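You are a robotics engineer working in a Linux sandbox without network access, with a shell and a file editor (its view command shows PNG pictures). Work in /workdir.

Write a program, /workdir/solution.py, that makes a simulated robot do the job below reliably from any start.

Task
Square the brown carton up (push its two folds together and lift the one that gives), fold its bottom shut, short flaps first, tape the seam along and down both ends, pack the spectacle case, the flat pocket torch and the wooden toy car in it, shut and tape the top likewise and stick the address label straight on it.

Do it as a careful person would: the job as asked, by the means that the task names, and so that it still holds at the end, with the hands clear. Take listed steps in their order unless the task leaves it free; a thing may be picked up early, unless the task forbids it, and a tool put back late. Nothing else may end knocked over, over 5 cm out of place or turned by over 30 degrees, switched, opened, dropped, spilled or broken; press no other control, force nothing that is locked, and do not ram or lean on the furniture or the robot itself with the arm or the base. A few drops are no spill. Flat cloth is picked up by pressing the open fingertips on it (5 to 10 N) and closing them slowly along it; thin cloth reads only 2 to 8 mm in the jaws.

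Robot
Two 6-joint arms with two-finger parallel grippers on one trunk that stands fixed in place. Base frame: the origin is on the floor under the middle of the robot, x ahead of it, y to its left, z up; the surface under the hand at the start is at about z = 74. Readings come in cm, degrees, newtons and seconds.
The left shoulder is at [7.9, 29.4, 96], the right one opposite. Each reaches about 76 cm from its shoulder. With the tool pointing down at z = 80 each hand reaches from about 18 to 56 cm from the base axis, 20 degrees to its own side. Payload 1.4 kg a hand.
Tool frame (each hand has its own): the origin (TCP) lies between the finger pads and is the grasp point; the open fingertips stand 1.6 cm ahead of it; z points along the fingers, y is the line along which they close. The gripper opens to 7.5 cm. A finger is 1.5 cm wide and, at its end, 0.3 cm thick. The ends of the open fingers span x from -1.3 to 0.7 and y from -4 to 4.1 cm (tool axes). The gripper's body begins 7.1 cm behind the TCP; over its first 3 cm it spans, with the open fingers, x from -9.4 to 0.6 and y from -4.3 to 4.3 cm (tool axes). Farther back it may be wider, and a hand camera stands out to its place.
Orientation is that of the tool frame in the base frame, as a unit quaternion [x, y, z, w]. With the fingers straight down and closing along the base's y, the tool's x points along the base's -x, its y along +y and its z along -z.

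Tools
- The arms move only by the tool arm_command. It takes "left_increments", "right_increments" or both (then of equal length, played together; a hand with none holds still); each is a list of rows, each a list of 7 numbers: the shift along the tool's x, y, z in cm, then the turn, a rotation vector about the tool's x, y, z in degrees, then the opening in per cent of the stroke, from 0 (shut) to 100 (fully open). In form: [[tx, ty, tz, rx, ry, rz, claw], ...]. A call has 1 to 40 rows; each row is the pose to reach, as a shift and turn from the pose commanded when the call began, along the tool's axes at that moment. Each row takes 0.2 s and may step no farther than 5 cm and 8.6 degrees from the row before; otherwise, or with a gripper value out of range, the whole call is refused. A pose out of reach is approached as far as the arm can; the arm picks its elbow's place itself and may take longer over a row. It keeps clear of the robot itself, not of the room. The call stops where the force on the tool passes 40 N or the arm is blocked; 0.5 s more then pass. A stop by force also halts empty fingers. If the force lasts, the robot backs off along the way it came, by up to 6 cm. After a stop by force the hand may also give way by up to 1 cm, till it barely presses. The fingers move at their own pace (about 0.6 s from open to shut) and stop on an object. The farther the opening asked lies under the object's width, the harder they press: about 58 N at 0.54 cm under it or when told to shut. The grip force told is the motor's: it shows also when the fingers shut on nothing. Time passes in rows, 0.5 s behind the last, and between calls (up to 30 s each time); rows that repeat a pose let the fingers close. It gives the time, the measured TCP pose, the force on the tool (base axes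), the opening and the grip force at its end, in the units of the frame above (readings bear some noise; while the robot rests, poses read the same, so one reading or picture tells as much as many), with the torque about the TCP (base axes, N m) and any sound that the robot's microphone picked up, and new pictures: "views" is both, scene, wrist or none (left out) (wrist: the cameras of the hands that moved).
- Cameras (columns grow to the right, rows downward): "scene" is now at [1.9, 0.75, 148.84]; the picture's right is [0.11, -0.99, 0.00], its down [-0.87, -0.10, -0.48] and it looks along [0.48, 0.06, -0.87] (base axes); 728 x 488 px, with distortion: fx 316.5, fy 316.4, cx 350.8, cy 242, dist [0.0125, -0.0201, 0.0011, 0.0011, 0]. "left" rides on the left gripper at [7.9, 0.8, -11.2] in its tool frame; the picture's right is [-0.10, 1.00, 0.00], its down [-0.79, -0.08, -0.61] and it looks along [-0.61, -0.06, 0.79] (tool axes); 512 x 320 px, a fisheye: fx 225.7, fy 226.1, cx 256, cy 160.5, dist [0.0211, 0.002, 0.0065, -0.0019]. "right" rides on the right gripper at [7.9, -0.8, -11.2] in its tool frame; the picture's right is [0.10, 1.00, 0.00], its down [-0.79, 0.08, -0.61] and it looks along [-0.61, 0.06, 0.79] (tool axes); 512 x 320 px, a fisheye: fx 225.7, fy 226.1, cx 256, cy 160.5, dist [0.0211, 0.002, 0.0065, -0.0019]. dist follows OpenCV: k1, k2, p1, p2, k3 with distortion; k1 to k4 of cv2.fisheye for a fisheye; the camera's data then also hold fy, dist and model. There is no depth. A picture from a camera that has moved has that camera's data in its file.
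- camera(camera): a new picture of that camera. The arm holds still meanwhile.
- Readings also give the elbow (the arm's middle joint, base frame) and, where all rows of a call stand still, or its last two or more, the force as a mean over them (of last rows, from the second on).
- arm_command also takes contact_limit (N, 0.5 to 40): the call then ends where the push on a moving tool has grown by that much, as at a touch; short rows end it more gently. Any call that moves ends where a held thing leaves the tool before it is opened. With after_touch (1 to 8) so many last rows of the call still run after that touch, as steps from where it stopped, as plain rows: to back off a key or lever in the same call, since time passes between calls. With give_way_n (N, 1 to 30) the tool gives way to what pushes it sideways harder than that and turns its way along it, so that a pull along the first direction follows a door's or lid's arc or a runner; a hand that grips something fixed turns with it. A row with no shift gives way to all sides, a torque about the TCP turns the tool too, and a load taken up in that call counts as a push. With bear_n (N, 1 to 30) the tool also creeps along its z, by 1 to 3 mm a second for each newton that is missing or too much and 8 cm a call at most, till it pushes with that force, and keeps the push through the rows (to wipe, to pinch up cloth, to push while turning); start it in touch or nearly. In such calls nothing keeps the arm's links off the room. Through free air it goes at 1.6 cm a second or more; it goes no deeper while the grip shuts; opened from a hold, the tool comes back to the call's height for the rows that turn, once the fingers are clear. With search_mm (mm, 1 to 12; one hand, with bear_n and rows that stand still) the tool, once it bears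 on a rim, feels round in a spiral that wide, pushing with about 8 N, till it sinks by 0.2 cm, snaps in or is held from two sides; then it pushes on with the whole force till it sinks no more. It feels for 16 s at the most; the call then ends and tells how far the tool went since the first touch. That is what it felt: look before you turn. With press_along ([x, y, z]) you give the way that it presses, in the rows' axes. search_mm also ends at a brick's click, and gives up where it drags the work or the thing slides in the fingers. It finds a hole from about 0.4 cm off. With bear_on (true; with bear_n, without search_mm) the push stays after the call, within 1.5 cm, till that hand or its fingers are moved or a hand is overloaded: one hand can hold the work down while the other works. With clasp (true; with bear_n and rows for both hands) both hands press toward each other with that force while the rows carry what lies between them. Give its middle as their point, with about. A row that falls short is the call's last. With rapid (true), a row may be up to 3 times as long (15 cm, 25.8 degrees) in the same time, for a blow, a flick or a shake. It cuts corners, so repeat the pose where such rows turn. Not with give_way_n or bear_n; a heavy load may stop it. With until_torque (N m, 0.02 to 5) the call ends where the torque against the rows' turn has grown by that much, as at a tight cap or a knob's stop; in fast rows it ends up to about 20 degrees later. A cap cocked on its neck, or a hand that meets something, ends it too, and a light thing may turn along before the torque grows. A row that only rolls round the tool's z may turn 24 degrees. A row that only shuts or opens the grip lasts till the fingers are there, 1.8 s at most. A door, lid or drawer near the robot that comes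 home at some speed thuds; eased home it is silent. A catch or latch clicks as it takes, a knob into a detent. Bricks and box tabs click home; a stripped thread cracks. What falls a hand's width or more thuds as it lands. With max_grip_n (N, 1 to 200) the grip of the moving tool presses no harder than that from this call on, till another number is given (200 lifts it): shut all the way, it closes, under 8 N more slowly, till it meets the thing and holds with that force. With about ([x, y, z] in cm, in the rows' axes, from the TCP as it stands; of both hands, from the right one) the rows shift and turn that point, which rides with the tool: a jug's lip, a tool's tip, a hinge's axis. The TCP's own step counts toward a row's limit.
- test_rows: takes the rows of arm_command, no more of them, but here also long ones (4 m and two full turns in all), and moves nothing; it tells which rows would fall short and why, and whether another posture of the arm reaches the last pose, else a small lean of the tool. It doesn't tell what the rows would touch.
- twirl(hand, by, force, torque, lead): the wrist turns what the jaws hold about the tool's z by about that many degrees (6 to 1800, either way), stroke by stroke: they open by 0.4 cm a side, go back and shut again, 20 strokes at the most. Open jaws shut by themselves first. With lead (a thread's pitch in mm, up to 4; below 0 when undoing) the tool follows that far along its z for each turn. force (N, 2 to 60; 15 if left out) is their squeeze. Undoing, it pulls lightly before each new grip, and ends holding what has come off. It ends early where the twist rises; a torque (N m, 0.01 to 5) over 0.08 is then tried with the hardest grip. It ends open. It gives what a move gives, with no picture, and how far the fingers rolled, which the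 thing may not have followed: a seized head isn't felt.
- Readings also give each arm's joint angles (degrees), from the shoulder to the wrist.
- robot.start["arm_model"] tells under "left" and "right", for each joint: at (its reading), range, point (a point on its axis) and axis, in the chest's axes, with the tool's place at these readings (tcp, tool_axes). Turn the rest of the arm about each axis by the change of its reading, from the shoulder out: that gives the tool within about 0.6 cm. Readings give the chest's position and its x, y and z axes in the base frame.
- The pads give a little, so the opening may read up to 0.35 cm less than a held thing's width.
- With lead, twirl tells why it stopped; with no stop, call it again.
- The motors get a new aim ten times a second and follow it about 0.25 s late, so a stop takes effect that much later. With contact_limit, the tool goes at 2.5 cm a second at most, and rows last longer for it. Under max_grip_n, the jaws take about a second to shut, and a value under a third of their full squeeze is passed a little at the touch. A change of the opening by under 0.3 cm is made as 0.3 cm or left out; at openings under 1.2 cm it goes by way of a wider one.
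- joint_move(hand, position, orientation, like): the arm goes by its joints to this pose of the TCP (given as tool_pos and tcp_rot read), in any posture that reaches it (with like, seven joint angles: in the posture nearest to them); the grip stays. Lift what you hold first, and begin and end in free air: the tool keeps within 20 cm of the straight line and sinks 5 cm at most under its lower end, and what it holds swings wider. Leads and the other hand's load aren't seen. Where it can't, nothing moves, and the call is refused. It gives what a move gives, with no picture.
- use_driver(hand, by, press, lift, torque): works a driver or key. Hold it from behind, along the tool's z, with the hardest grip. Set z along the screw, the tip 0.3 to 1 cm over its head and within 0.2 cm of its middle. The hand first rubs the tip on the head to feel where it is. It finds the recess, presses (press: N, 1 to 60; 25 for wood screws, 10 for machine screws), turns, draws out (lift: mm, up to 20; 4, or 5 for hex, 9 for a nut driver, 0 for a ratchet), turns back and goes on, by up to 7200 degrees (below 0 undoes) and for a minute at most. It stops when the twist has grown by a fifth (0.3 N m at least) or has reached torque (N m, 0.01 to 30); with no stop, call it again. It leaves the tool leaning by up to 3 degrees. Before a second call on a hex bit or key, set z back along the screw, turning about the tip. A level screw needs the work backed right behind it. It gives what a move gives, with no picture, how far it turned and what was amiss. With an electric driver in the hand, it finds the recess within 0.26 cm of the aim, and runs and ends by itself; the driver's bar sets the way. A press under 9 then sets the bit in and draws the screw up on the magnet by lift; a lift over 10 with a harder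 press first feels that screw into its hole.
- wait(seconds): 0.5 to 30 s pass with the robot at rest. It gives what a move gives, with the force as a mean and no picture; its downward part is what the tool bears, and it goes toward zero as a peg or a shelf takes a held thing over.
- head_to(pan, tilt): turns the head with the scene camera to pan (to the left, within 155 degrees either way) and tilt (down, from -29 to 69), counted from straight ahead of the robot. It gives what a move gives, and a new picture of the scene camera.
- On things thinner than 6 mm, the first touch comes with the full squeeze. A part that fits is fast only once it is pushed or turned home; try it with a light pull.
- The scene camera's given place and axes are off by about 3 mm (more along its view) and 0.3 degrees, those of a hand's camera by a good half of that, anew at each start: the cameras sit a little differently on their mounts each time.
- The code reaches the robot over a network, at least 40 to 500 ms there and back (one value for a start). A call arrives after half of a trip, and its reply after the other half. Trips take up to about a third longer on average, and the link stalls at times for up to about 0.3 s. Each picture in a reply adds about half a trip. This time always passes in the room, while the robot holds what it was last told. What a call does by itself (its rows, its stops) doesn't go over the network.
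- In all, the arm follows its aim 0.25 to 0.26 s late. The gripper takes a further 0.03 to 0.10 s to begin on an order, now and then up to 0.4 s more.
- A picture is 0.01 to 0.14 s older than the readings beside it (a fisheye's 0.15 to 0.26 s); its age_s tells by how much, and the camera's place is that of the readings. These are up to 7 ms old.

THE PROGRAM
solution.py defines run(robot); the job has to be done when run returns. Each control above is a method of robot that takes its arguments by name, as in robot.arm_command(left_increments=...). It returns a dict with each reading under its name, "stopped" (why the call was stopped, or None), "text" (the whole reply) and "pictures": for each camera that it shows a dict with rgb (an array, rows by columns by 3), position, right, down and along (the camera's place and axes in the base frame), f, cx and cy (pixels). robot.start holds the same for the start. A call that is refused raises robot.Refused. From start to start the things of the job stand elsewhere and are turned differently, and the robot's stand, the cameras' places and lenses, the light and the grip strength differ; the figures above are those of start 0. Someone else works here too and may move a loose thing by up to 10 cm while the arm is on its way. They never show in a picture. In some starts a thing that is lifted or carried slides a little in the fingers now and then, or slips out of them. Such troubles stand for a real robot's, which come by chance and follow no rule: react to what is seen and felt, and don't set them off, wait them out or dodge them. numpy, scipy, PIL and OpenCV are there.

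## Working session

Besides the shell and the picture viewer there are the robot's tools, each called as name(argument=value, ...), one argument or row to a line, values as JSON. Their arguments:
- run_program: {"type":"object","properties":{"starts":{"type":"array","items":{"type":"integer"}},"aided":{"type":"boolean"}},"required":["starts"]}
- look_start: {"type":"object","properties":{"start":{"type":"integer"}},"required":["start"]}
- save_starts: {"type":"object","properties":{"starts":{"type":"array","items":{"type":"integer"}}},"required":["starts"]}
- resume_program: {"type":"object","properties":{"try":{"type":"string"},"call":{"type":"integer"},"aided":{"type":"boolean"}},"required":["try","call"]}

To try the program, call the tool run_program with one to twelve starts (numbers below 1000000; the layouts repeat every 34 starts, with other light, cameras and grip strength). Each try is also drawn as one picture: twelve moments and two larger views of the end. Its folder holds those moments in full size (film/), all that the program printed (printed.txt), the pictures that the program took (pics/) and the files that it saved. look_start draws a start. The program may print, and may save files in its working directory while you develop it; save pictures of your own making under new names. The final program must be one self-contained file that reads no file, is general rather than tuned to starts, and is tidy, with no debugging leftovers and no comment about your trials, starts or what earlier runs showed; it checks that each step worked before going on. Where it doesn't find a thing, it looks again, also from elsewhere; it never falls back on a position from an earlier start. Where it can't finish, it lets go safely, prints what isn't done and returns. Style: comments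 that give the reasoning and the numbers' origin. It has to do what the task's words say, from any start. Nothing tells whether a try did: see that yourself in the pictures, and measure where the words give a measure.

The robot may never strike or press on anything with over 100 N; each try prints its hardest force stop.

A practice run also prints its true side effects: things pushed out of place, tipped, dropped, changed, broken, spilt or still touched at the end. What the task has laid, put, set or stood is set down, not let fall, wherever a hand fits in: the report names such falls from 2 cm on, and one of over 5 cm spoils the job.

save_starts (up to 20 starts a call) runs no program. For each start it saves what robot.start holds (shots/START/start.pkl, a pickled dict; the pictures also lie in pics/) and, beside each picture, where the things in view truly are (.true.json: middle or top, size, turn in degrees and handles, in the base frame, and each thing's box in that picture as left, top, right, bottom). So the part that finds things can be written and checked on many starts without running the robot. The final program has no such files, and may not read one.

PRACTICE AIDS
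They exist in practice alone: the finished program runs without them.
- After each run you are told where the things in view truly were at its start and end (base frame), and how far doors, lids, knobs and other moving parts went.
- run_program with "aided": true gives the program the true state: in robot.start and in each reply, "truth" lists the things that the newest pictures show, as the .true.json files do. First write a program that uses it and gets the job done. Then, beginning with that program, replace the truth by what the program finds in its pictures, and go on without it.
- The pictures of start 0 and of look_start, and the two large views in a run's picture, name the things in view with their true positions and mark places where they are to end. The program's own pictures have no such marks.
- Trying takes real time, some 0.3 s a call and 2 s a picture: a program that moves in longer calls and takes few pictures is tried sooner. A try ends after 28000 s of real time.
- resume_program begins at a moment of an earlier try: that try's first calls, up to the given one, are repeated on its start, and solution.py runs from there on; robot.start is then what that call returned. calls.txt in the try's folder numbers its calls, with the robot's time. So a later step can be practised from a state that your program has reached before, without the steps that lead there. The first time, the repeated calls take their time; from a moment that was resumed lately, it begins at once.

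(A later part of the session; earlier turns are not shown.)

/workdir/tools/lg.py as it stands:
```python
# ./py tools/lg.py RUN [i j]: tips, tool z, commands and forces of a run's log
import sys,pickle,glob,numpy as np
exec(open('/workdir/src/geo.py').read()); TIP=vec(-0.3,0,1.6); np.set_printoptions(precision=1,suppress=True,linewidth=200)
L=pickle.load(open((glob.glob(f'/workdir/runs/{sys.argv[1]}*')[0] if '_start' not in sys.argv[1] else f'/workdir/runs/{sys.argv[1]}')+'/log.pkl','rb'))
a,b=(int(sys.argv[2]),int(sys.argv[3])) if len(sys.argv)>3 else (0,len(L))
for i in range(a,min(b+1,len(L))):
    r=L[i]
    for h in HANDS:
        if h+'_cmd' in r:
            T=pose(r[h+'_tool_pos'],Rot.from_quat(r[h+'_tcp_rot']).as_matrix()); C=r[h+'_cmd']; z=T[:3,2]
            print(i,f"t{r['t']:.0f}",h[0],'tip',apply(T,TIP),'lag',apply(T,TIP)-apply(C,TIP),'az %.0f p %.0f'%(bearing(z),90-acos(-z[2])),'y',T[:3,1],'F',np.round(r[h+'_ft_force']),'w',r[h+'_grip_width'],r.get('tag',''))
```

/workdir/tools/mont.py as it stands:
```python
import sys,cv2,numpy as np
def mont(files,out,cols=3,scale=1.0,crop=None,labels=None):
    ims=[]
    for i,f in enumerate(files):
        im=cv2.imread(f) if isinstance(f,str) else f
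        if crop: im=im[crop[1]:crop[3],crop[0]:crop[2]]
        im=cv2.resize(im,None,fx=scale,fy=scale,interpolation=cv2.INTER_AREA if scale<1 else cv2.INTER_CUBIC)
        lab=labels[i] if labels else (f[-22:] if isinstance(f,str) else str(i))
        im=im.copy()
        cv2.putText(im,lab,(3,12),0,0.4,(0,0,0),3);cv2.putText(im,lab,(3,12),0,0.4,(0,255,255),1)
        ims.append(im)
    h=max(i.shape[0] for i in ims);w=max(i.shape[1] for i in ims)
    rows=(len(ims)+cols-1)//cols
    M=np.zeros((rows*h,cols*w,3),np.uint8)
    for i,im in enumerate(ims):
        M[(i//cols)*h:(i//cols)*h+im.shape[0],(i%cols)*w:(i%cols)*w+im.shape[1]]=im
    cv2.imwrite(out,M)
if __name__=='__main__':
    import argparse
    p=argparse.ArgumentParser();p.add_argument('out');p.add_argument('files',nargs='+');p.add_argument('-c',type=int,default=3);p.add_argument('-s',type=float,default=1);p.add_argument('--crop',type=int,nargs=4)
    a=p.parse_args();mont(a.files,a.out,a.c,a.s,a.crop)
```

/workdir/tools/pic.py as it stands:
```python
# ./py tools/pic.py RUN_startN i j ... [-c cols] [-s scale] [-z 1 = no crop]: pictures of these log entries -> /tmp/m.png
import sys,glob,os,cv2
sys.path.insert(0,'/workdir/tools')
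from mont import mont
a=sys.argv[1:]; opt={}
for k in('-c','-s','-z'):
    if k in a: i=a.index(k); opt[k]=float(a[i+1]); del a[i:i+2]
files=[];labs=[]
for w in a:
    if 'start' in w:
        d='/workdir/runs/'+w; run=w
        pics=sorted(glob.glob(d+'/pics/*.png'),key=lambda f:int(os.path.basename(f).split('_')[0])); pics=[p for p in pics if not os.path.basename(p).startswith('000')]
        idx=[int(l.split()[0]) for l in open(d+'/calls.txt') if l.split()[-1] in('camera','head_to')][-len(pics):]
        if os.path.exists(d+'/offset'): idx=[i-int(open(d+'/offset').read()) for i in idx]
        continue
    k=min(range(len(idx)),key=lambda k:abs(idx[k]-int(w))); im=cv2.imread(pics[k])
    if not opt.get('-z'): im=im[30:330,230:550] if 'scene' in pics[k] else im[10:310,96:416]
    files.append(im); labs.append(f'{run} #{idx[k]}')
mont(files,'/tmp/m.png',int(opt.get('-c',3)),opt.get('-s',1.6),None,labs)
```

```bash
cd /workdir && sed -n 260,460p src/steps4.py; cat src/steps7.py
```

```text
        if job.carton.upper[k] < 48:
            step(job)
    job.park("left")


# ---------------------------------------------------------------- taping
END = LENGTH / 2 + CARD + ROLLER  # from the carton's middle to the roller on an end wall
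TAIL = 4.8  # the tape goes about so far down the ends on the leaflet
WALL_SWERVE = 0.45  # on the left end, the play in the wrist lets the roller go so much farther from the robot than it reads


class Seam:
    """The roller's place is given by how far it is along the seam, from the middle toward the left end, and how high
    over the top. The gun hangs nose down and leans back by so many degrees."""

    def __init__(self, carton):
        self.top, self.way = carton.middle + (HEIGHT / 2 + CARD) * Z, -carton.seam
        self.across = carton.across
        self.line = self.aside = 0.0  # across the seam: where the roller should read, and where it is told to go for that

    def hand(self, along, height, lean, forward=0.0, down=0.0):
        """The command for that pose of the gun, with these pushes (N) at the roller."""
        nose = self.way * sin(lean) - Z * cos(lean)
        G = pose(self.top + along * self.way + self.aside * self.across + height * Z, frame(cross(Z, self.way), x=nose))
        return loaded("right", G @ TAPING_GRIP, (forward * self.way - down * Z, G[:3, 3]), (GUN_WEIGHT * Z, apply(G, GUN_MIDDLE)))

    def roller(self, job):
        p = (job.at("right") @ inv(TAPING_GRIP))[:3, 3] - self.top
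        return p @ self.way, p[2], p @ self.across

    def go(self, job, *stages, step=0.6, **options):
        """As the gun leans, the soft wrist lets the roller stray by up to 2 cm, so each move steers it back to its line."""
        self.aside = np.clip(self.aside + np.clip(0.8 * (self.line - self.roller(job)[2]), -1.5, 1.5), -4, 4)
        job.move("right", *[self.hand(*stage) for stage in stages], step=step, turn=3, **options)
        return self.roller(job)[:2]

    def centre(self, job, height):
        """Tape sticks only with the roller within 1.5 cm of the seam, which is about how far it strays from its reading.
        So the head compares the roller's black near end, 2.4 cm from its middle, with the seam ahead of it."""
        sight, here = job.look(), pose(self.top + self.roller(job)[0] * self.way, frame(Z, x=self.way))
        end, black = sight.dark_line(here @ pose([1, 2.4, height]), 9, 2, ~sight.mask("blue"))
        seam, sharp = sight.dark_line(here @ pose(7 * X), 8, 4, sight.mask("card"))
        if TRACE: print("   centre %.1f %.2f %.1f %.2f" % (end, black, seam, sharp))
        if black > 0.2:
            self.line = np.clip(self.roller(job)[2] + end - (seam if sharp > 0.06 else 0), -2.5, 2.5)


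def pin_plan(job, seam, lean):
    """The left finger ends on the far long flap, clear of the gun's way over the left half."""
    run = [(1, ROLLER, -10), (5, ROLLER, -25), (8, ROLLER, lean), (END + 3, 0, lean), (END + 2, -TAIL, lean), (END + 5, -TAIL, lean + 20)]
    mates = job.shapes("right", [seam.hand(*stage) for stage in run])
    carton = job.carton

    def way(along, *slope):
        return [pointing(seam.top + along * seam.way + 6 * carton.across, *slope)] * len(run)

    def cost(along, pitch, azimuth, roll):
        return 0.003 * abs(roll) + 0.05 * abs(along - 3) + 0.06 * (42 - pitch)

    return feasible(job.choose("left", way, [(0, 3, 5, 7), (20, 27, 35, 42), range(-120, -59, 10), (0, -45, 45, -90, 90)], cost,
                               opening=0, skip=["carton"], work=[carton.blocks()] * len(run), mates=mates),
                    "hold the carton for the tape")


def draw_tape(job):
    """Up the right end, along the seam and down the left end, where the blade cuts the tape.

    The head cannot see the right end. This tells whether it sounded right there: tape rips where a strip begins and as it
    is laid, and it snaps where a strip ends.
    """
    seam = Seam(job.carton)
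    stages = [(8, ROLLER), (END, -1), (END, -TAIL)]
    lean = next((a for a in (-52, -49, -46) if all(solve("right", seam.hand(*s, a, -2.5))[1] > 3 for s in stages)), -44)
    pin, go = pin_plan(job, seam, lean).way[0], partial(seam.go, job)
    job.travel("right", seam.hand(-10, ROLLER + 2.5, 4), step=2.5, turn=5)
    seam.centre(job, seam.roller(job)[1])
    go((-END - 4, ROLLER + 2, 0), (-END - 6, -1, 4), (-END - 6, -TAIL, 8), step=1.5)
    since, middle = len(job.heard), seam.line
    # The wrist gives 1.4 cm a newton along the seam, so a push finds the wall wherever it exactly is.
    wall = go((-END, -TAIL, 8, 3), step=1, hold=2)[0]
    for push, aside in ((4.5, 0), (6, 0), (6, -0.8), (6, 0.8), (7, 0)):
        seam.line = middle + aside
        wall = go((wall, -TAIL, 8, push), hold=2)[0]
        go((wall, -TAIL + 1.8, 8, push), hold=1)
        whole = "rip" in job.heard[since:]
        if TRACE: print("   wall", len(LOG) - 1, push, aside, whole)
        if whole:
            break
        go((wall, -TAIL + 1.8, 8, 0), (wall, -TAIL, 8, 0), step=1)
    since = len(job.heard)
    go((wall, -2, 8, push))
    for height in np.arange(-1.6, 4.5, 0.4):
        if go((wall, height, 8, 4))[0] > wall + 1.5:
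            break
    else:
        raise Stopped("the roller does not get over the carton's edge")
    # The strip ends if the roller goes on for more than about 3 cm round the edge without pressing.
    level = go((wall + 1.8, height, 8, 0, 5), hold=2)[1]
    level = go((wall + 4, level, 6, 0, 5))[1]
    seam.centre(job, ROLLER)
    level = go((-4, level, -3, 0, 5))[1]
    whole = whole and "snap" not in job.heard[since:]
    level = go((1, level, -10, 0, 5))[1]
    # Half the seam holds the flaps, so the left hand can make way.
    job.move("left", shifted(job.at("left"), 2 * Z + 2 * seam.way), shifted(job.at("left"), 5 * Z + 6 * seam.way))
    job.opening["left"] = 0
    job.travel("left", shifted(pin, 3 * Z))
    job.press("left", pin, -15 * Z)
    seam.centre(job, ROLLER)
    # The roller is up to 2 cm from where it reads, and that changes with the lean. So the gun takes the lean for
    # the end wall while it still feels the top.
    end = END + np.clip(wall + END, -1.5, 1.5)
    for along, tilt in ((4, -24), (6, -38), (7.5, lean)):
        level = go((end - END + along, level, tilt, 0, 5))[1]
    under = level - ROLLER
    for along in np.arange(end - 3, END + 5, 0.8):
        end, height = go((along, level, lean, 0, 5.5), step=0.4)
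        if height < level - 1:
            break
    else:
        raise Stopped("the roller does not get to the carton's edge")
    seam.line = middle = seam.line - WALL_SWERVE
    # A roller that came back any higher would ride on the edge and push the carton along.
    under -= max(0, go((end + 0.3, under - 1.2, lean))[1] - under + 1.2)
    end = go((end, under - 1.2, lean), (end - 2.5, under - 1.2, lean, -3), hold=2)[0]
    for push, aside in ((4, 0), (6, 0), (6, -0.9), (6, 0.9)):
        seam.line = middle + aside
        go((end, under - 0.9, lean, -push - 0.5), hold=2)
        since = len(job.heard)
        go((end, under - TAIL + 0.2, lean, -push))
        if TRACE: print("   end", len(LOG) - 1, push, aside, job.heard[since:])
        if "rip" in job.heard[since:] or aside > 0:
            break
        go((end, under - TAIL, lean), (end, under - 0.9, lean), step=1)
    since = len(job.heard)
    for tilt in range(lean + 8, lean + 27, 6):
        go((end, under - TAIL + 0.2, tilt, -3.5))
        if "snap" in job.heard[since:]:
            break
    go((end + 6, under - TAIL, tilt), (end + 6, 6, tilt / 2), step=1.5)
    return whole


def tape_shows(job):
    """Whether the head sees tape on every centimetre of the seam and of the first 3 cm down the left end."""
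    carton, sight = job.carton, job.look()
    top = carton.middle + (HEIGHT / 2 + CARD) * Z
    spots = [top + along * carton.seam for along in range(-10, 11)]
    spots += [top - (LENGTH / 2 + CARD) * carton.seam - down * Z for down in (0, 1, 2, 3)]
    px = sight.project([[p + aside * carton.across for aside in (-1, 0, 1)] for p in spots]).round().astype(int)
    return bool(sight.mask("tape")[px[..., 1], px[..., 0]].any(1).all())


@again_if_missed
@again_if_lost
def tape_once(job, name):
    """If the roller goes astray, the gun has slid in the fingers, and the next try takes it afresh."""
    def grip(gun):
        if room_for_taping_grip(job, gun) < -1:
            raise Missed("cannot reach the tape gun")
        return TAPING_GRIP

    ready_gun(job)
    slide_to(job, taping_place(job), 2.2, 4)
    take_gun(job, grip)
    carton, since = job.carton, len(job.heard)
    try:
        press_long_flaps(job)
        if differ(job.carton.T, carton.T, 3.5, 7):
            raise Failed("the carton has been pushed away")
        whole = draw_tape(job)
    except Failed as trouble:
        if TRACE: print("   taping:", trouble)
        if job.heard[since:].count("rip") < 5:
            job.put_carton(job.carton.but(upper=carton.upper))
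        if isinstance(trouble, Slipped):
            raise
        whole = False
        job.move("right", shifted(job.at("right"), 10 * Z), step=1.5)
    job.move("left", shifted(drawn_back(job.at("left"), 1.5), 4 * Z), step=1.2)
    set_down(job, "right")
    return whole


def tape_seam(job):
    """Tapes the folded end while the left hand holds it shut, and goes over it again if the strip has a gap."""
    for _ in range(4):
        whole = tape_once(job, "tape gun")
        job.park("left")
        see_again(job)
        if whole and tape_shows(job):
            return
    raise Failed("the tape does not cover the seam")


# ---------------------------------------------------------------- the job
def survey(job):
    job.search(*KINDS)
    job.bench = choose_bench(job)


def form_carton(job):
    if "carton" in job.places:
        square_up(job)
    job.park("right")
    stand_up(job)
    set_square(job)


def drop_flap(job, hand):
    """Opens a pinch on a flap, which springs back halfway. A finger may be under it, so the jaws open only a little."""
    carton = job.carton
    if carton and carton.upper:
        k = min(range(4), key=lambda k: math.dist(job.tip(hand), carton.on_flap(k, carton.upper[k], FLAP / 2)))
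        job.carton = carton.folded(k, carton.upper[k] / 2)
    job.jaws(hand, 2.0)


def free_hands(job):
    """Lets go of the carton, takes the hands away and lays down what they hold. A label stays in the fingers."""
    for hand in HANDS:
        with contextlib.suppress(Stopped):
            if hand in job.held:
                job.move(hand, shifted(job.at(hand), 3 * Z), step=1.2)
            elif job.pinching(hand):
                drop_flap(job, hand)
    for hand in sorted(HANDS, key=lambda h: h in job.held):
        if room(job.body(hand), job.others()) < 0:
            job.back_off(hand)
        if hand in job.held and job.width(hand) > 1.2:
            set_down(job, hand)
        elif hand in job.held:
            let_go(job, hand)
        job.park(hand)


def take_stock(job):
    """Looks again for all that can have moved."""
    job.reserve()
    if "carton" in job.places:
        has_opened(job)
    else:
        see_again(job, 0 if job.carton.shear == 90 else 20)
    job.search(*[name for name in LOOSE if name not in job.packed])


STEPS = [("find the things", survey), ("square the carton up", form_carton),
         ("fold the bottom shut", shut_end), ("tape the bottom", tape_seam),
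         ("turn the carton over", turn_over), ("pack the goods", pack),
         ("fold the top shut", shut_end), ("tape the top", tape_seam),
         ("stick the label on", stick_label)]


def attempt(job, step, tries=3):
    """A step goes on from the state that it finds. So after any trouble it is begun again, with free hands and a new look."""
    for again in range(tries):
        try:
            if again and job.bench is not None:
                free_hands(job)
                take_stock(job)
            step(job)
            return True
        except Exception as trouble:
            print("Trouble:", trouble)
            if TRACE: where(trouble)
    return False


def do_job(job):
    undone = [what for what, _ in itertools.dropwhile(lambda entry: attempt(job, entry[1]), STEPS)]
    attempt(job, free_hands)
    if job.gun_home is not None and not attempt(job, return_gun):
        undone.append("lay the tape gun back")
    attempt(job, free_hands)
    print("Not done: " + "; ".join(undone) if undone else "The carton is packed, taped and labelled.")
```

```bash
cd /workdir && grep -n -v "hardest press" runs/082_start66/printed.txt | sed -n 1,200p | cut -c1-170 | awk 'NR>18' | grep -v "^[0-9]*:#" | head -80
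```

```text
19:   seen [ 39.8 -22.3  87. ] -49 57 moved [-0.9 -0.7] err [-0.2  0.2 -0.2] 1 true shear [58.4] tilt 91
20:   seen [ 45.1 -18.6  87. ] -58 57 moved [ 0.4 -0. ] err [-0.   0.5 -0.2] -1 true shear [58.4] tilt 90
21:   seen [ 45.2 -18.7  87. ] -58 57 moved [ 0.1 -0. ] err [ 0.1  0.4 -0.2] -1 true shear [58.4] tilt 90
22:   seen [ 46.2 -23.6  87. ] -57 89 moved [ 0.2 -0.6] err [-0.1 -0.1 -0. ] 1 true shear [89.1] tilt 90
23:== set_square #131 t256 cpu22
24:== slide_to #131 t256 cpu22
25:   seen [ 46.3 -23.6  87. ] -57 89 moved [0.1 0.1] err [ 0. -0. -0.] 1 true shear [89.1] tilt 90
26:== bend_short_flap #140 t282 cpu22
27:   seen [ 46.4 -23.8  87. ] -56 89 moved [ 0.2 -0.2] err [ 0.1 -0.1 -0. ] 0 true shear [88.4] tilt 90
28:   seen [ 46.3 -23.8  87. ] -56 89 moved [-0.  0.] err [ 0.1 -0.1 -0. ] 0 true shear [88.4] tilt 90
29:== iron_short_flap #146 t304 cpu23
30:   seen [ 46.  -23.8  87. ] -55 90 moved [-0.3 -0.1] err [ 0.3 -0.6 -0. ] 1 true shear [87.6] tilt 90
31:   seen [ 46.2 -23.8  87. ] -56 90 moved [0.2 0. ] err [ 0.4 -0.4 -0. ] 0 true shear [87.6] tilt 90
32:== bend_short_flap #156 t331 cpu24
33:   seen [ 46.3 -23.3  87. ] -53 88 moved [0.3 0.5] err [-0.  -0.1 -0. ] 1 true shear [89.0] tilt 90
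34:   seen [ 46.5 -23.4  87. ] -53 88 moved [ 0.1 -0. ] err [ 0.1 -0.1 -0. ] 1 true shear [89.0] tilt 90
35:== iron_short_flap #162 t353 cpu25
36:   seen [ 45.6 -21.8  87. ] -53 90 moved [-0.7  1.5] err [ 0.4 -0.4 -0. ] 1 true shear [88.6] tilt 90
37:   seen [ 45.4 -21.7  87. ] -53 90 moved [-0.2  0.1] err [ 0.2 -0.4 -0. ] 1 true shear [88.6] tilt 90
38:   seen [ 45.4 -21.6  87. ] -53 90 moved [0.  0.1] err [ 0.1 -0.4 -0.2] 1 true shear [88.2] tilt 90
39:   seen [ 46.  -22.9  87. ] -56 90 moved [-0.   0.1] err [ 0.2 -0.5 -0.2] 1 true shear [88.1] tilt 90
40:== spread_near_flap #177 t382 cpu26
41:   seen [ 45.4 -23.2  87. ] -56 90 moved [-0.6 -0.4] err [ 0.  -0.4 -0. ] 0 true shear [87.9] tilt 90
42:== hold_short_flaps #181 t393 cpu27
43:   seen [ 47.5 -22.8  87. ] -57 90 moved [1.5 0.2] err [ 0.8 -0.2 -0.2] -3 true shear [87.6] tilt 85
44:   seen [ 46.1 -22.7  87. ] -55 90 moved [-1.4  0.2] err [ 0.1 -0.2 -0. ] 0 true shear [87.6] tilt 90
45:== finish_long_flap #205 t437 cpu28
46:== slide_to #205 t437 cpu28
47:   seen [ 46.2 -23.   87. ] -54 90 moved [ 0.1 -0.4] err [ 0.3 -0.6 -0. ] 1 true shear [87.6] tilt 90
48:   seen [ 45.9 -23.   87. ] -53 90 moved [-0.4  0.1] err [ 0.3 -0.5 -0.2] 0 true shear [87.6] tilt 87
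49:   seen [ 44.6 -24.4  87. ] -58 90 moved [-1.4 -1.4] err [ 0.8 -0.7 -0.9] 2 true shear [90.2] tilt 90
50:   seen [ 44.1 -23.   87. ] -58 90 moved [-0.4  1.4] err [ 0. -0. -0.] 0 true shear [88.8] tilt 90
51:== finish_long_flap #232 t485 cpu30
52:== shut_end #233 t492 cpu30
53:   seen [ 44.2 -23.2  87. ] -58 90 moved [ 0.1 -0.2] err [ 0.1 -0.2 -0. ] 0 true shear [88.8] tilt 90
54:   clasp 2.5 lacking 3.8 nearer 0.0 give 0.12
55:   clasp 2.5 lacking -2.5 nearer 0.5 give 0.12
56:   seen [ 43.9 -19.4  87. ] -48 90 moved [-0.1  0.1] err [ 0.  -0.1 -0. ] 1 true shear [89.9] tilt 90
57:== slide_to #242 t512 cpu31
58:   seen [ 43.9 -19.2  87. ] -49 90 moved [-0.   0.1] err [ 0.  0. -0.] 0 true shear [89.9] tilt 90
59:   seen [ 43.7 -19.   87. ] -49 90 moved [-0.3  0.3] err [-0.3  0.4 -0. ] -1 true shear [89.7] tilt 90
60:   dark 6 201 jut 0 134
61:   gape 0.09
62:== press_long_flaps #256 t532 cpu32
63:   centre -0.4 0.56 0.0 0.08
64:   wall 263 4.5 0 False
65:   wall 266 6 0 False
66:   wall 269 6 -0.8 True
67:   centre 0.2 0.52 0.0 0.13
68:   centre 0.0 0.66 0.2 0.12
69:   end 301 4 0 ['rip']
70:   heard 303 snap
71:== draw_tape #304 t621 cpu34
72:   seen [ 43.7 -19.2  87. ] -48 90 moved [ 0.1 -0.2] err [-0.  -0.1 -0. ] 1 true shear [] tilt 90
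73:== tape_seam #315 t648 cpu35
74:   seen [ 43.8 -19.3  87. ] -48 90 moved [ 0.  -0.1] err [-0.1 -0.2 -0. ] 1 true shear [89.7] tilt 90
75:   clasp 2.2 lacking 4.3 nearer 0.0 give 0.18
76:   clasp 2.2 lacking -1.0 nearer 0.7 give 0.18
77:   which [np.float64(0.0), np.float64(0.9637681159420289), np.float64(0.0)]
78:== lay_over #326 t684 cpu38
79:   seen [ 43.4 -19.7  82.3] -46 90 moved [-0.  0.] err [-0.2 -0.1  0. ] 0 true shear [89.7] tilt 180
80:   seen [ 42.6 -20.8  82.3] -40 90 moved [-0.8 -1.1] err [-0.4 -0.7 -0.2] 6 true shear [89.7] tilt 178
81:  plan -0.1 stand the carton up (35, 2, -70, 6.2) l reach@0=0.8
85:Trouble: the left arm does not get through
86:   at #336  ['turn_over:2591', 'stand_up:1847', 'grasp_flap:1771', 'arrive:1765', 'travel:686']
88:   seen [ 42.4 -20.6  82.3] -46 90 moved [-0.2  0.2] err [-0.2 -0.2  0. ] 0 true shear [] tilt 180
89:== take_stock #340 t721 cpu47
90:   seen [ 42.4 -20.6  82.3] -46 90 moved [-0.  0.] err [-0.2 -0.2  0. ] 0 true shear [89.7] tilt 180
92:   seen [ 38.3 -22.8  82.3] -42 90 moved [-4.1 -2.2] err [ 4.8 -0.5 -2.1] -14 true shear [89.7] tilt 158
93:  plan -2.1 stand the carton up (35, 1, -70, 6.2) l reach@0=-0.3
94:  !! margin 348 left -1.6 [-85.  87. -76.  11.  58.  38.] arrive
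96:Trouble: a move was stopped in row 2 (left hand): the arm was blocked (hand on the other arm); the commanded pose is now the measured one
97:   at #348  ['turn_over:2591', 'stand_up:1847', 'grasp_flap:1771', 'arrive:1765', 'travel:681']
99:   seen [ 35.5 -18.8  82.3] -18 90 moved [-2.8  4. ] err [ 0.  -0.1  0. ] 2 true shear [] tilt 180
100:== take_stock #351 t767 cpu68
101:  plan -19.3 stand the carton up (5, 7, -75, 6.2) l reach@0=-4.7
102:Trouble: found no way to stand the carton up
103:   at #351  ['turn_over:2591', 'stand_up:1846']
115:== moved tape gun #364 t789 cpu69
116:== return_gun #365 t789 cpu69
```

View /workdir/runs/082_start66/film.png

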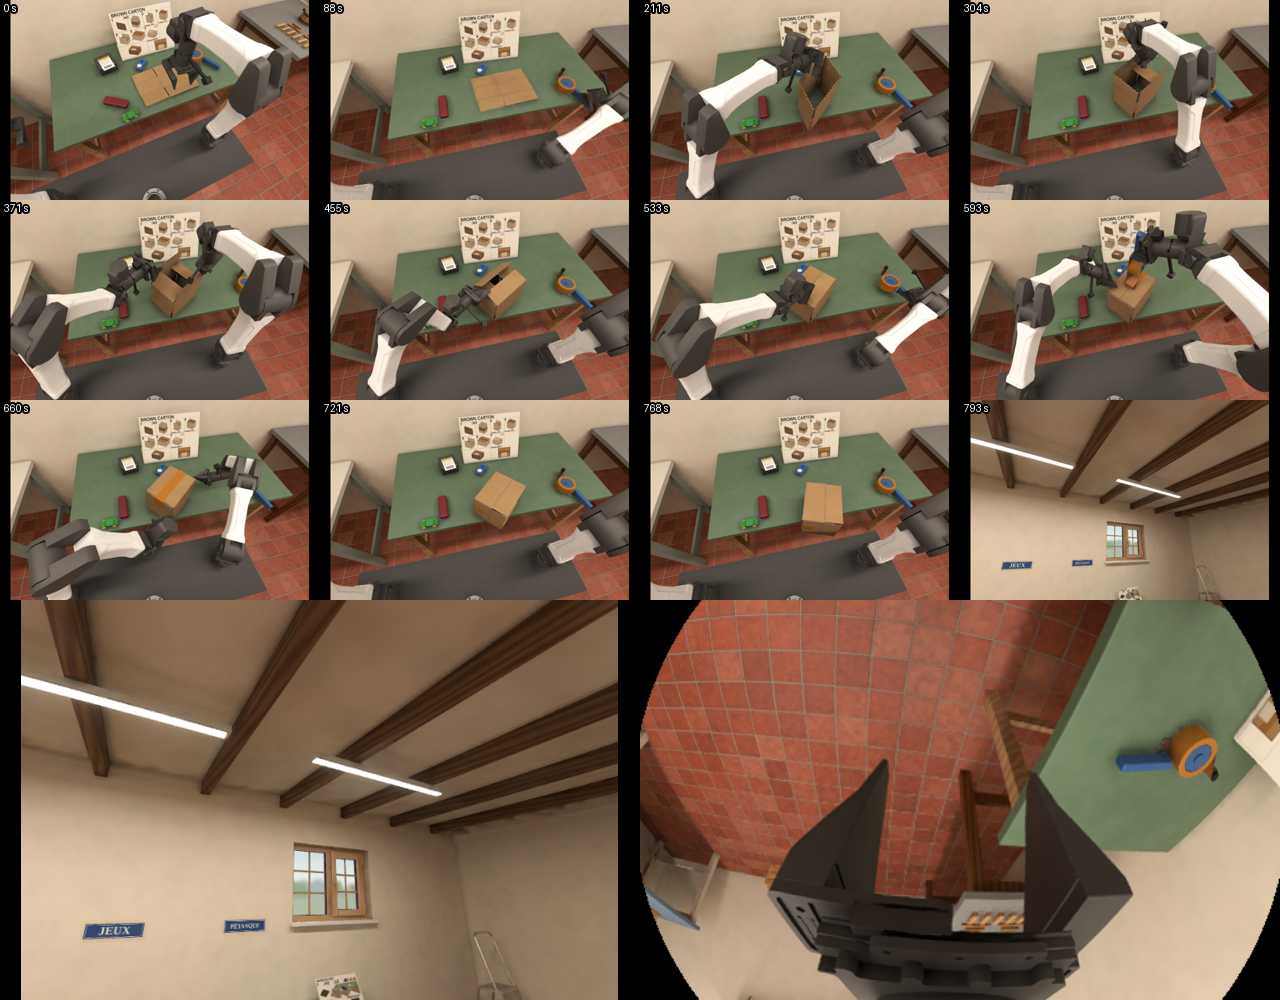

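```bash
cd /workdir && sed -n 330,572p src/steps3.py
```

```text
def carton_way(job, start, skip=()):
    """Poses of the carton from lying to standing on the bench, on the way that keeps farthest from other things."""
    goal = at_bench(job, start, start.shear)
    yaw = wrap(bearing(goal.seam) - bearing(start.seam))
    upright = pose(start.middle, goal.moved(yaw=-yaw).T[:3, :3])

    def way(lift, late_shift, late_turn):
        found = []
        for t in np.linspace(0, 1, 9):
            carton = start.but(T=blend(start.T, upright, min(1, 1.15 * t)))
            carton = carton.moved((goal.middle - start.middle) * t ** late_shift, yaw * t ** late_turn)
            found.append(carton.resting(lift * min(1, 5 * t, 4 * (1 - t))))
        return found

    best = (-99, None)
    for choice in itertools.product((3, 5.5), (0.6, 1, 2), (0.6, 1, 2)):
        cartons = way(*choice)
        free = room(np.vstack([filled(c.blocks()) for c in cartons[1:-1]]), job.others("carton", *skip) + TRUNK)
        best = max(best, (free, cartons), key=lambda entry: entry[0])
        if free > 1.5:
            break
    return best[1]


def stand_plan(job, cartons, skip=()):
    """The flap bends outward as far as the hand must point down to take it, and keeps a third of that bend. For packing,
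    that is room for the wrist.

    The lower finger keeps a centimetre more from the short flap beside it: rising under that, it would shear the tube flat.
    """
    start = cartons[0]

    def way(bend, along, slant, reach):
        grip = pinch(along, slant, -1, reach)
        held = [c.hinge(1, -bend * max(0.35, 1 - i / 3)) @ grip for i, c in enumerate(cartons)]
        level = pose((start.hinge(1, 0) @ grip)[:3, 3], held[0][:3, :3])
        return [shifted(level, (10.8 - reach) * start.axis), level, held[0]] + held

    beside = [Block(start.hinge(2) @ pose(FLAP / 2 * Z), (WIDTH, CARD + 2, FLAP + 2))]
    work = [start.blocks() + beside] * 2 + [start.blocks(held=1) + beside] * 2 + [c.blocks(held=1) for c in cartons[1:]]
    return job.choose("left", way, [range(5, 36, 10), range(1, 8), range(-75, -29, 5), (6.2, 7)], work=work,
                      opening=[OPEN, OPEN, 4] + [1] * len(cartons), skip=["carton", *skip], enough=2.0,
                      cost=lambda bend, along, slant, reach: 0.02 * (bend if start.lower else 25 - min(bend, 25))
                      + 0.08 * max(0, bend - 25) + 0.03 * along + reach - 6.2)


@again_if_missed
def stand_up(job):
    """Takes the lying carton by its upper long flap and stands it on the bench. The left hand keeps hold."""
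    if job.carton.axis[2] > 0.5:
        return
    cartons = carton_way(job, job.carton)
    plan = feasible(stand_plan(job, cartons), "stand the carton up")
    grasp_flap(job, "left", OPEN, plan.way[:3], 6 * (job.carton.lower is not None))
    try:
        job.move("left", *plan.way[4:], step=1.5, turn=4, hold=1)
    except Stopped:
        # It has come to lie or to stand somewhere on its way.
        job.blocks["carton"] += cartons[-1].hull()
        job.jaws("left", 3.5)
        job.back_off("left")
        job.park(*HANDS)
        if not any(job.see_carton(c, 15) for c in (cartons[0], cartons[-1], cartons[-1].moved(yaw=-25), cartons[0].moved(yaw=25))):
            raise Failed("lost sight of the carton")
        raise Missed("the carton slips out of the fingers")
    # If the pinch is nearer to the flap's edge than meant, the hand now bears on the carton.
    job.move("left", shifted(job.aim["left"], max(0, (job.at("left") - job.aim["left"])[2, 3]) * Z))
    job.put_carton(cartons[-1].folded(1, -0.35 * plan.choice[0]))


LONG_FLAP = {"left": 1, "right": 3}  # the far one and the near one
SPREAD = -38  # a long flap that is bent out so far springs back to about -17 degrees


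def off_flap(job, hand, k):
    """Opens a pinch and leaves over the flap's edge."""
    job.jaws(hand, 3.5)
    job.move(hand, shifted(job.aim[hand], 5.5 * job.carton.hinge(k)[:3, 2]))


@again_if_missed
def take_long_flap(job, hand, cartons):
    """A hand takes its long flap from above, on its own half, with a grip that it can keep through these poses of the
    carton. If the other hand holds its flap, it is taken to go along."""
    k, mate, cartons = LONG_FLAP[hand], other(hand), [job.carton] * 2 + cartons
    mates = job.pinching(mate) and job.shapes(mate, holding(job, mate, cartons))

    def way(*choice):
        held = [c.hinge(k) @ pinch(*choice) for c in cartons]
        return [shifted(held[0], 5 * Z)] + held[1:]

    plan = feasible(job.choose(hand, way, [(4, 6, 8), range(-75, 46, 15), (1, -1)], skip=["carton"], enough=2.0, mates=mates,
                               opening=[OPEN] * 2 + [2] * (len(cartons) - 2), work=[c.blocks() for c in cartons],
                               cost=lambda along, slant, flip: 0.1 * (8 - along) + 0.01 * abs(slant + 15)), "take a long flap")
    grasp_flap(job, hand, OPEN, plan.way[:2])


def holding(job, hand, cartons, k=None):
    """The poses of a hand that keeps its pinch on a long flap through these poses of the carton."""
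    k = k or LONG_FLAP[hand]
    return [carton.hinge(k) @ inv(job.carton.hinge(k)) @ job.aim[hand] for carton in cartons]


def take_both_flaps(job, cartons):
    """The left hand keeps the pinch that it has, if that will do."""
    if job.pinching("left") and job.rate("left", holding(job, "left", cartons), 1, ["carton"]) < 0:
        take_long_flap(job, "right", cartons[:0])
        off_flap(job, "left", 1)
    for hand in HANDS:
        if not job.pinching(hand):
            take_long_flap(job, hand, cartons)


def lead_by_flaps(job, cartons, **options):
    job.glide(**{hand: holding(job, hand, cartons) for hand in HANDS}, step=1, **options)
    job.put_carton(cartons[-1])


def off_both_flaps(job):
    for hand, k in LONG_FLAP.items():
        off_flap(job, hand, k)
    job.park("left")


def steer(job, hand):
    """Slides the held carton back to the bench: each pinch turns it by the few degrees that the hand is off."""
    seen = see_again(job)
    goal = at_bench(job, seen, seen.shear)
    job.move(hand, goal.T @ inv(seen.T) @ job.aim[hand], step=1, turn=3)
    job.put_carton(goal)


def on_end_wall(carton, hand, point, pitch, inward, roll):
    """The closed finger ends at that point of an end wall. With inward at 90 degrees they would be square to it."""
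    out = OUTWARD[hand] * X
    R = frame(cos(inward) * (cos(pitch) * Y - sin(pitch) * Z) - sin(inward) * out, x=-out) @ rot(Z, roll)
    return carton.T @ tip_at(point + out * (LENGTH / 2 + 0.9), R)


def squeezing(hand, T, push):
    return loaded(hand, T, (push, apply(T, TIP)))


def choose_clasp(job, way, rolls, cost, **rating):
    return job.choose_both(way, [range(0, 91, 15), (25, 30, 35, 45, 55, 65, 75), rolls], cost=cost, opening=0, enough=2.0, **rating)


def carry_clasped(job, ways, force):
    """Takes the carton between the finger ends along ways that begin and end clear of it. Tells whether it was still there.

    A stiff hand's push changes by all its size within the error of its place, so the squeeze is put right by its reading.
    """
    def inward(hand, i):
        return unit(apply(ways[other(hand)][i], TIP) - apply(ways[hand][i], TIP))

    def command(hand, i, push, nearer):
        return shifted(squeezing(hand, ways[hand][i], push * inward(hand, i)), nearer * inward(hand, i))

    def squeeze(*stages, hold=0):
        job.glide(**{h: [command(h, *stage) for stage in stages] for h in HANDS}, step=0.7, hold=hold)
        return -np.mean([job.force(h) @ inward(h, 1) for h in HANDS])

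    for hand in HANDS:
        job.opening[hand] = 0
        job.travel(hand, ways[hand][0])
    if not still_there(job):
        return False
    give = np.mean([inward(h, 1) @ (apply(command(h, 1, force, 0), TIP) - apply(ways[h][1], TIP)) for h in HANDS]) / force
    free, nearer, last = squeeze((1, 0, -1.3), hold=2), 0.0, len(ways["left"]) - 2
    for _ in range(5):
        lacking = force + free - squeeze((1, force, nearer), hold=2)
        if TRACE: print("   clasp %.1f lacking %.1f nearer %.1f give %.2f" % (free, lacking, nearer, give))
        if lacking < force / 4:
            break
        nearer += np.clip(give * lacking, 0.25, 0.7)
    squeeze(*[(i, force, nearer) for i in range(2, last + 1)], (last, 0, 0))
    job.glide(**{hand: ways[hand][-1:] for hand in HANDS}, step=1.2)
    return True


def slide_plan(job, aim):
    carton = job.carton

    def way(hand, *slope):
        T, there = [on_end_wall(c, hand, 0 * Z, *slope) for c in (carton, aim)]
        there = tip_at(apply(there, TIP), T[:3, :3])
        return [shifted(T, 3 * OUTWARD[hand] * carton.seam), T, there, shifted(there, 3 * OUTWARD[hand] * aim.seam + 2 * Z)]

    return choose_clasp(job, way, (0, 90, -90, 180), lambda pitch, inward, roll: 0.01 * (75 - inward),
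                        work=[carton.blocks()] * 2 + [aim.blocks()] * 2, skip=["carton"])


def slide_to(job, place, shift, turn):
    """Slides the standing carton between two finger ends, unless it is within so many centimetres and degrees of the place.

    The carton lines up with where the finger ends truly are, so a further try aims off by as much as the last one missed.
    """
    goal = aim = job.carton.but(T=place).resting()
    for _ in range(4):
        if not differ(job.carton.T, goal.T, shift, turn):
            return
        plan = slide_plan(job, aim)
        if plan.score < -1.5:
            return
        if carry_clasped(job, plan.way, 9):
            job.put_carton(goal)
            aim = aim.moved(yaw=np.clip(wrap(bearing(goal.seam) - bearing(see_again(job).seam)), -8, 8))


def set_square(job):
    """Shears the tube to square by its two long flaps: as far past it as it goes first, since the creases keep only two
    thirds of a bend."""
    job.carton = job.carton.but(shear=job.carton.shear + 10)
    carton = see_again(job, 20)
    if not job.pinching("left"):
        take_long_flap(job, "left", [at_bench(job, carton, shear) for shear in (carton.shear, 90, 133)])
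    if differ(carton.T, at_bench(job, carton, carton.shear).T, 2, 6):
        steer(job, "left")
        carton = see_again(job, 10)

    def stages(*shears):
        return [at_bench(job, carton, shear).moved(0.6 * Z - 5 * max(0, -cos(shear)) * job.bench[:3, 0]) for shear in shears]

    take_long_flap(job, "right", stages(carton.shear, 90, 133))
    lead_by_flaps(job, stages(*np.linspace(carton.shear, 133, 9)))
    job.call("wait", seconds=10)
    lead_by_flaps(job, stages(*range(120, 89, -10)) + [at_bench(job, carton, 90).folded(1, 0)], hold=2)
    off_both_flaps(job)
    if abs(see_again(job, 10).shear - 90) > 12:
        raise Failed("the carton does not stay square")


def spread_long_flaps(job):
    """Bends both long flaps outward, which makes room for the wrist's motor in packing. Pulled apart, they keep the
    carton from tipping."""
    def spread(share):
        return at_bench(job, job.carton, 90).folded(1, share * SPREAD).folded(3, share * SPREAD)

    take_both_flaps(job, [spread(0), spread(1)])
    lead_by_flaps(job, [spread(0.3), spread(0.65), spread(1)], turn=5, hold=8)
    lead_by_flaps(job, [spread(0.45)], turn=5)
    off_both_flaps(job)
    see_again(job)
```

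```bash
cd /workdir && ./py tools/lg.py 082_start66 326 349 | cut -c1-130;  grep -h "plan .* stand the carton up" runs/08[012]*/printed.txt | cut -c1-90 | sort | uniq -c | head -0; for d in runs/08[12]*; do echo -n "$(basename $d): "; awk '/== lay_over/{f=1} f&&/seen/{print $2,$3,$4,$5,$6,$7; exit}' $d/printed.txt | tr '\n' ' '; echo; done
```

```text
327 t694 l tip [ 31.4 -29.3  90.2] lag [ 0.1  0.1 -0. ] az -20 p 17 y [0.4 0.4 0.8] F [-2.  4.  1.] w 7.47 
329 t697 l tip [ 35.5 -25.6  93.5] lag [ 0.  -0.1 -0.3] az -20 p 16 y [0.4 0.4 0.8] F [ 1. -2. -2.] w 7.47 
330 t698 l tip [ 35.4 -25.6  93.5] lag [-0.  -0.1 -0.3] az -20 p 17 y [0.4 0.4 0.8] F [ 1. -2. -1.] w 0.0 
331 t700 l tip [ 35.5 -25.6  93.7] lag [ 0.1 -0.1 -0.1] az -20 p 16 y [0.4 0.4 0.8] F [ 0. -0.  1.] w 7.47 
332 t702 l tip [ 31.5 -29.5  91. ] lag [ 0.1 -0.1  0.8] az -20 p 16 y [0.4 0.4 0.8] F [-1.  4.  2.] w 7.5 
334 t703 l tip [ 31.7 -31.5  90.6] lag [-0.5  1.1  0.2] az -23 p 14 y [0.4 0.4 0.8] F [-2.  5.  2.] w 7.5 
335 t704 l tip [ 31.7 -31.5  90.6] lag [-0.5  1.1  0.2] az -23 p 14 y [0.4 0.4 0.8] F [-1.  5.  2.] w 7.5 
336 t705 l tip [ 31.7 -31.5  90.6] lag [-0.5  1.1  0.2] az -23 p 14 y [0.4 0.4 0.8] F [-0.  4.  2.] w 7.5 
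337 t720 l tip [  7.8  54.4 101.7] lag [-1.6  0.  -0.7] az 79 p 80 y [-1.   0.1 -0. ] F [-0.  2.  0.] w 7.5 
338 t721 l tip [  9.5  54.1 102.2] lag [ 0.1 -0.2 -0.1] az 80 p 80 y [-1.   0.1 -0. ] F [-1. -2. -1.] w 7.5 
341 t736 l tip [ 30.9 -31.1  90.9] lag [-0.  -0.   0.6] az -26 p 14 y [0.4 0.4 0.8] F [0. 2. 1.] w 7.5 
343 t739 l tip [ 35.2 -27.2  93.4] lag [ 0.  -0.2  0.2] az -25 p 13 y [0.4 0.4 0.8] F [ 1. -3. -1.] w 7.5 
344 t741 l tip [ 35.2 -27.2  93.5] lag [-0.  -0.2  0.3] az -24 p 14 y [0.4 0.4 0.8] F [-0.  0. -1.] w 0.0 
345 t742 l tip [ 35.2 -27.2  93.5] lag [-0.  -0.2  0.3] az -24 p 14 y [0.4 0.4 0.8] F [-1. -0.  0.] w 7.5 
346 t744 l tip [ 30.9 -31.4  91.4] lag [-0.1 -0.3  1.1] az -25 p 13 y [0.4 0.4 0.8] F [-0.  6.  2.] w 7.5 
348 t746 l tip [ 30.5 -32.   91. ] lag [2.2 2.7 0.7] az -27 p 15 y [0.4 0.4 0.8] F [-0. -3.  2.] w 7.47 
349 t767 l tip [  8.6  54.4 102.3] lag [-0.9  0.1 -0.1] az 83 p 80 y [-1.   0.1  0. ] F [ 1. -1. -0.] w 7.5 
081_start39: 
081_start43: 
081_start46: 
081_start55: [ 44.2 -17.5 82.3] -49 90 
081_start56: [ 43.4 -19.3 82.3] -53 90 
081_start57: [ 46.1 -21.9 82.3] -61 90 
081_start58: [ 48.5 -21.4 82.3] -56 90 
081_start59: [ 43.7 -23.8 82.3] -63 90 
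081_start60: [ 46.4 -22. 82.3] -52 90 
081_start61: [ 42. -17.6 82.3] -49 90 
081_start62: [ 43.7 -18. 82.3] -58 90 
081_start63: [ 41.9 -17.1 82.3] -47 90 
082_start64: [ 43.9 -17.1 82.3] -52 90 
082_start65: [ 44.4 -22.4 82.3] -51 90 
082_start66: [ 43.4 -19.7 82.3] -46 90 
082_start67: [ 40.3 -25.1 82.3] -61 90 
082_start68: 
082_start70: 
082_start71: 
082_start74: 
082_start75: [ 46.6 -18.4 82.3] -49 90 
082_start77: 
082_start80: 
082_start90: [ 43.4 -19.6 82.3] -51 90 
```

```bash
cd /workdir && ./py tools/pic.py 082_start66 328 333 342 347 -c 2 -s 1 -z 1
```

```text
(no output)
```

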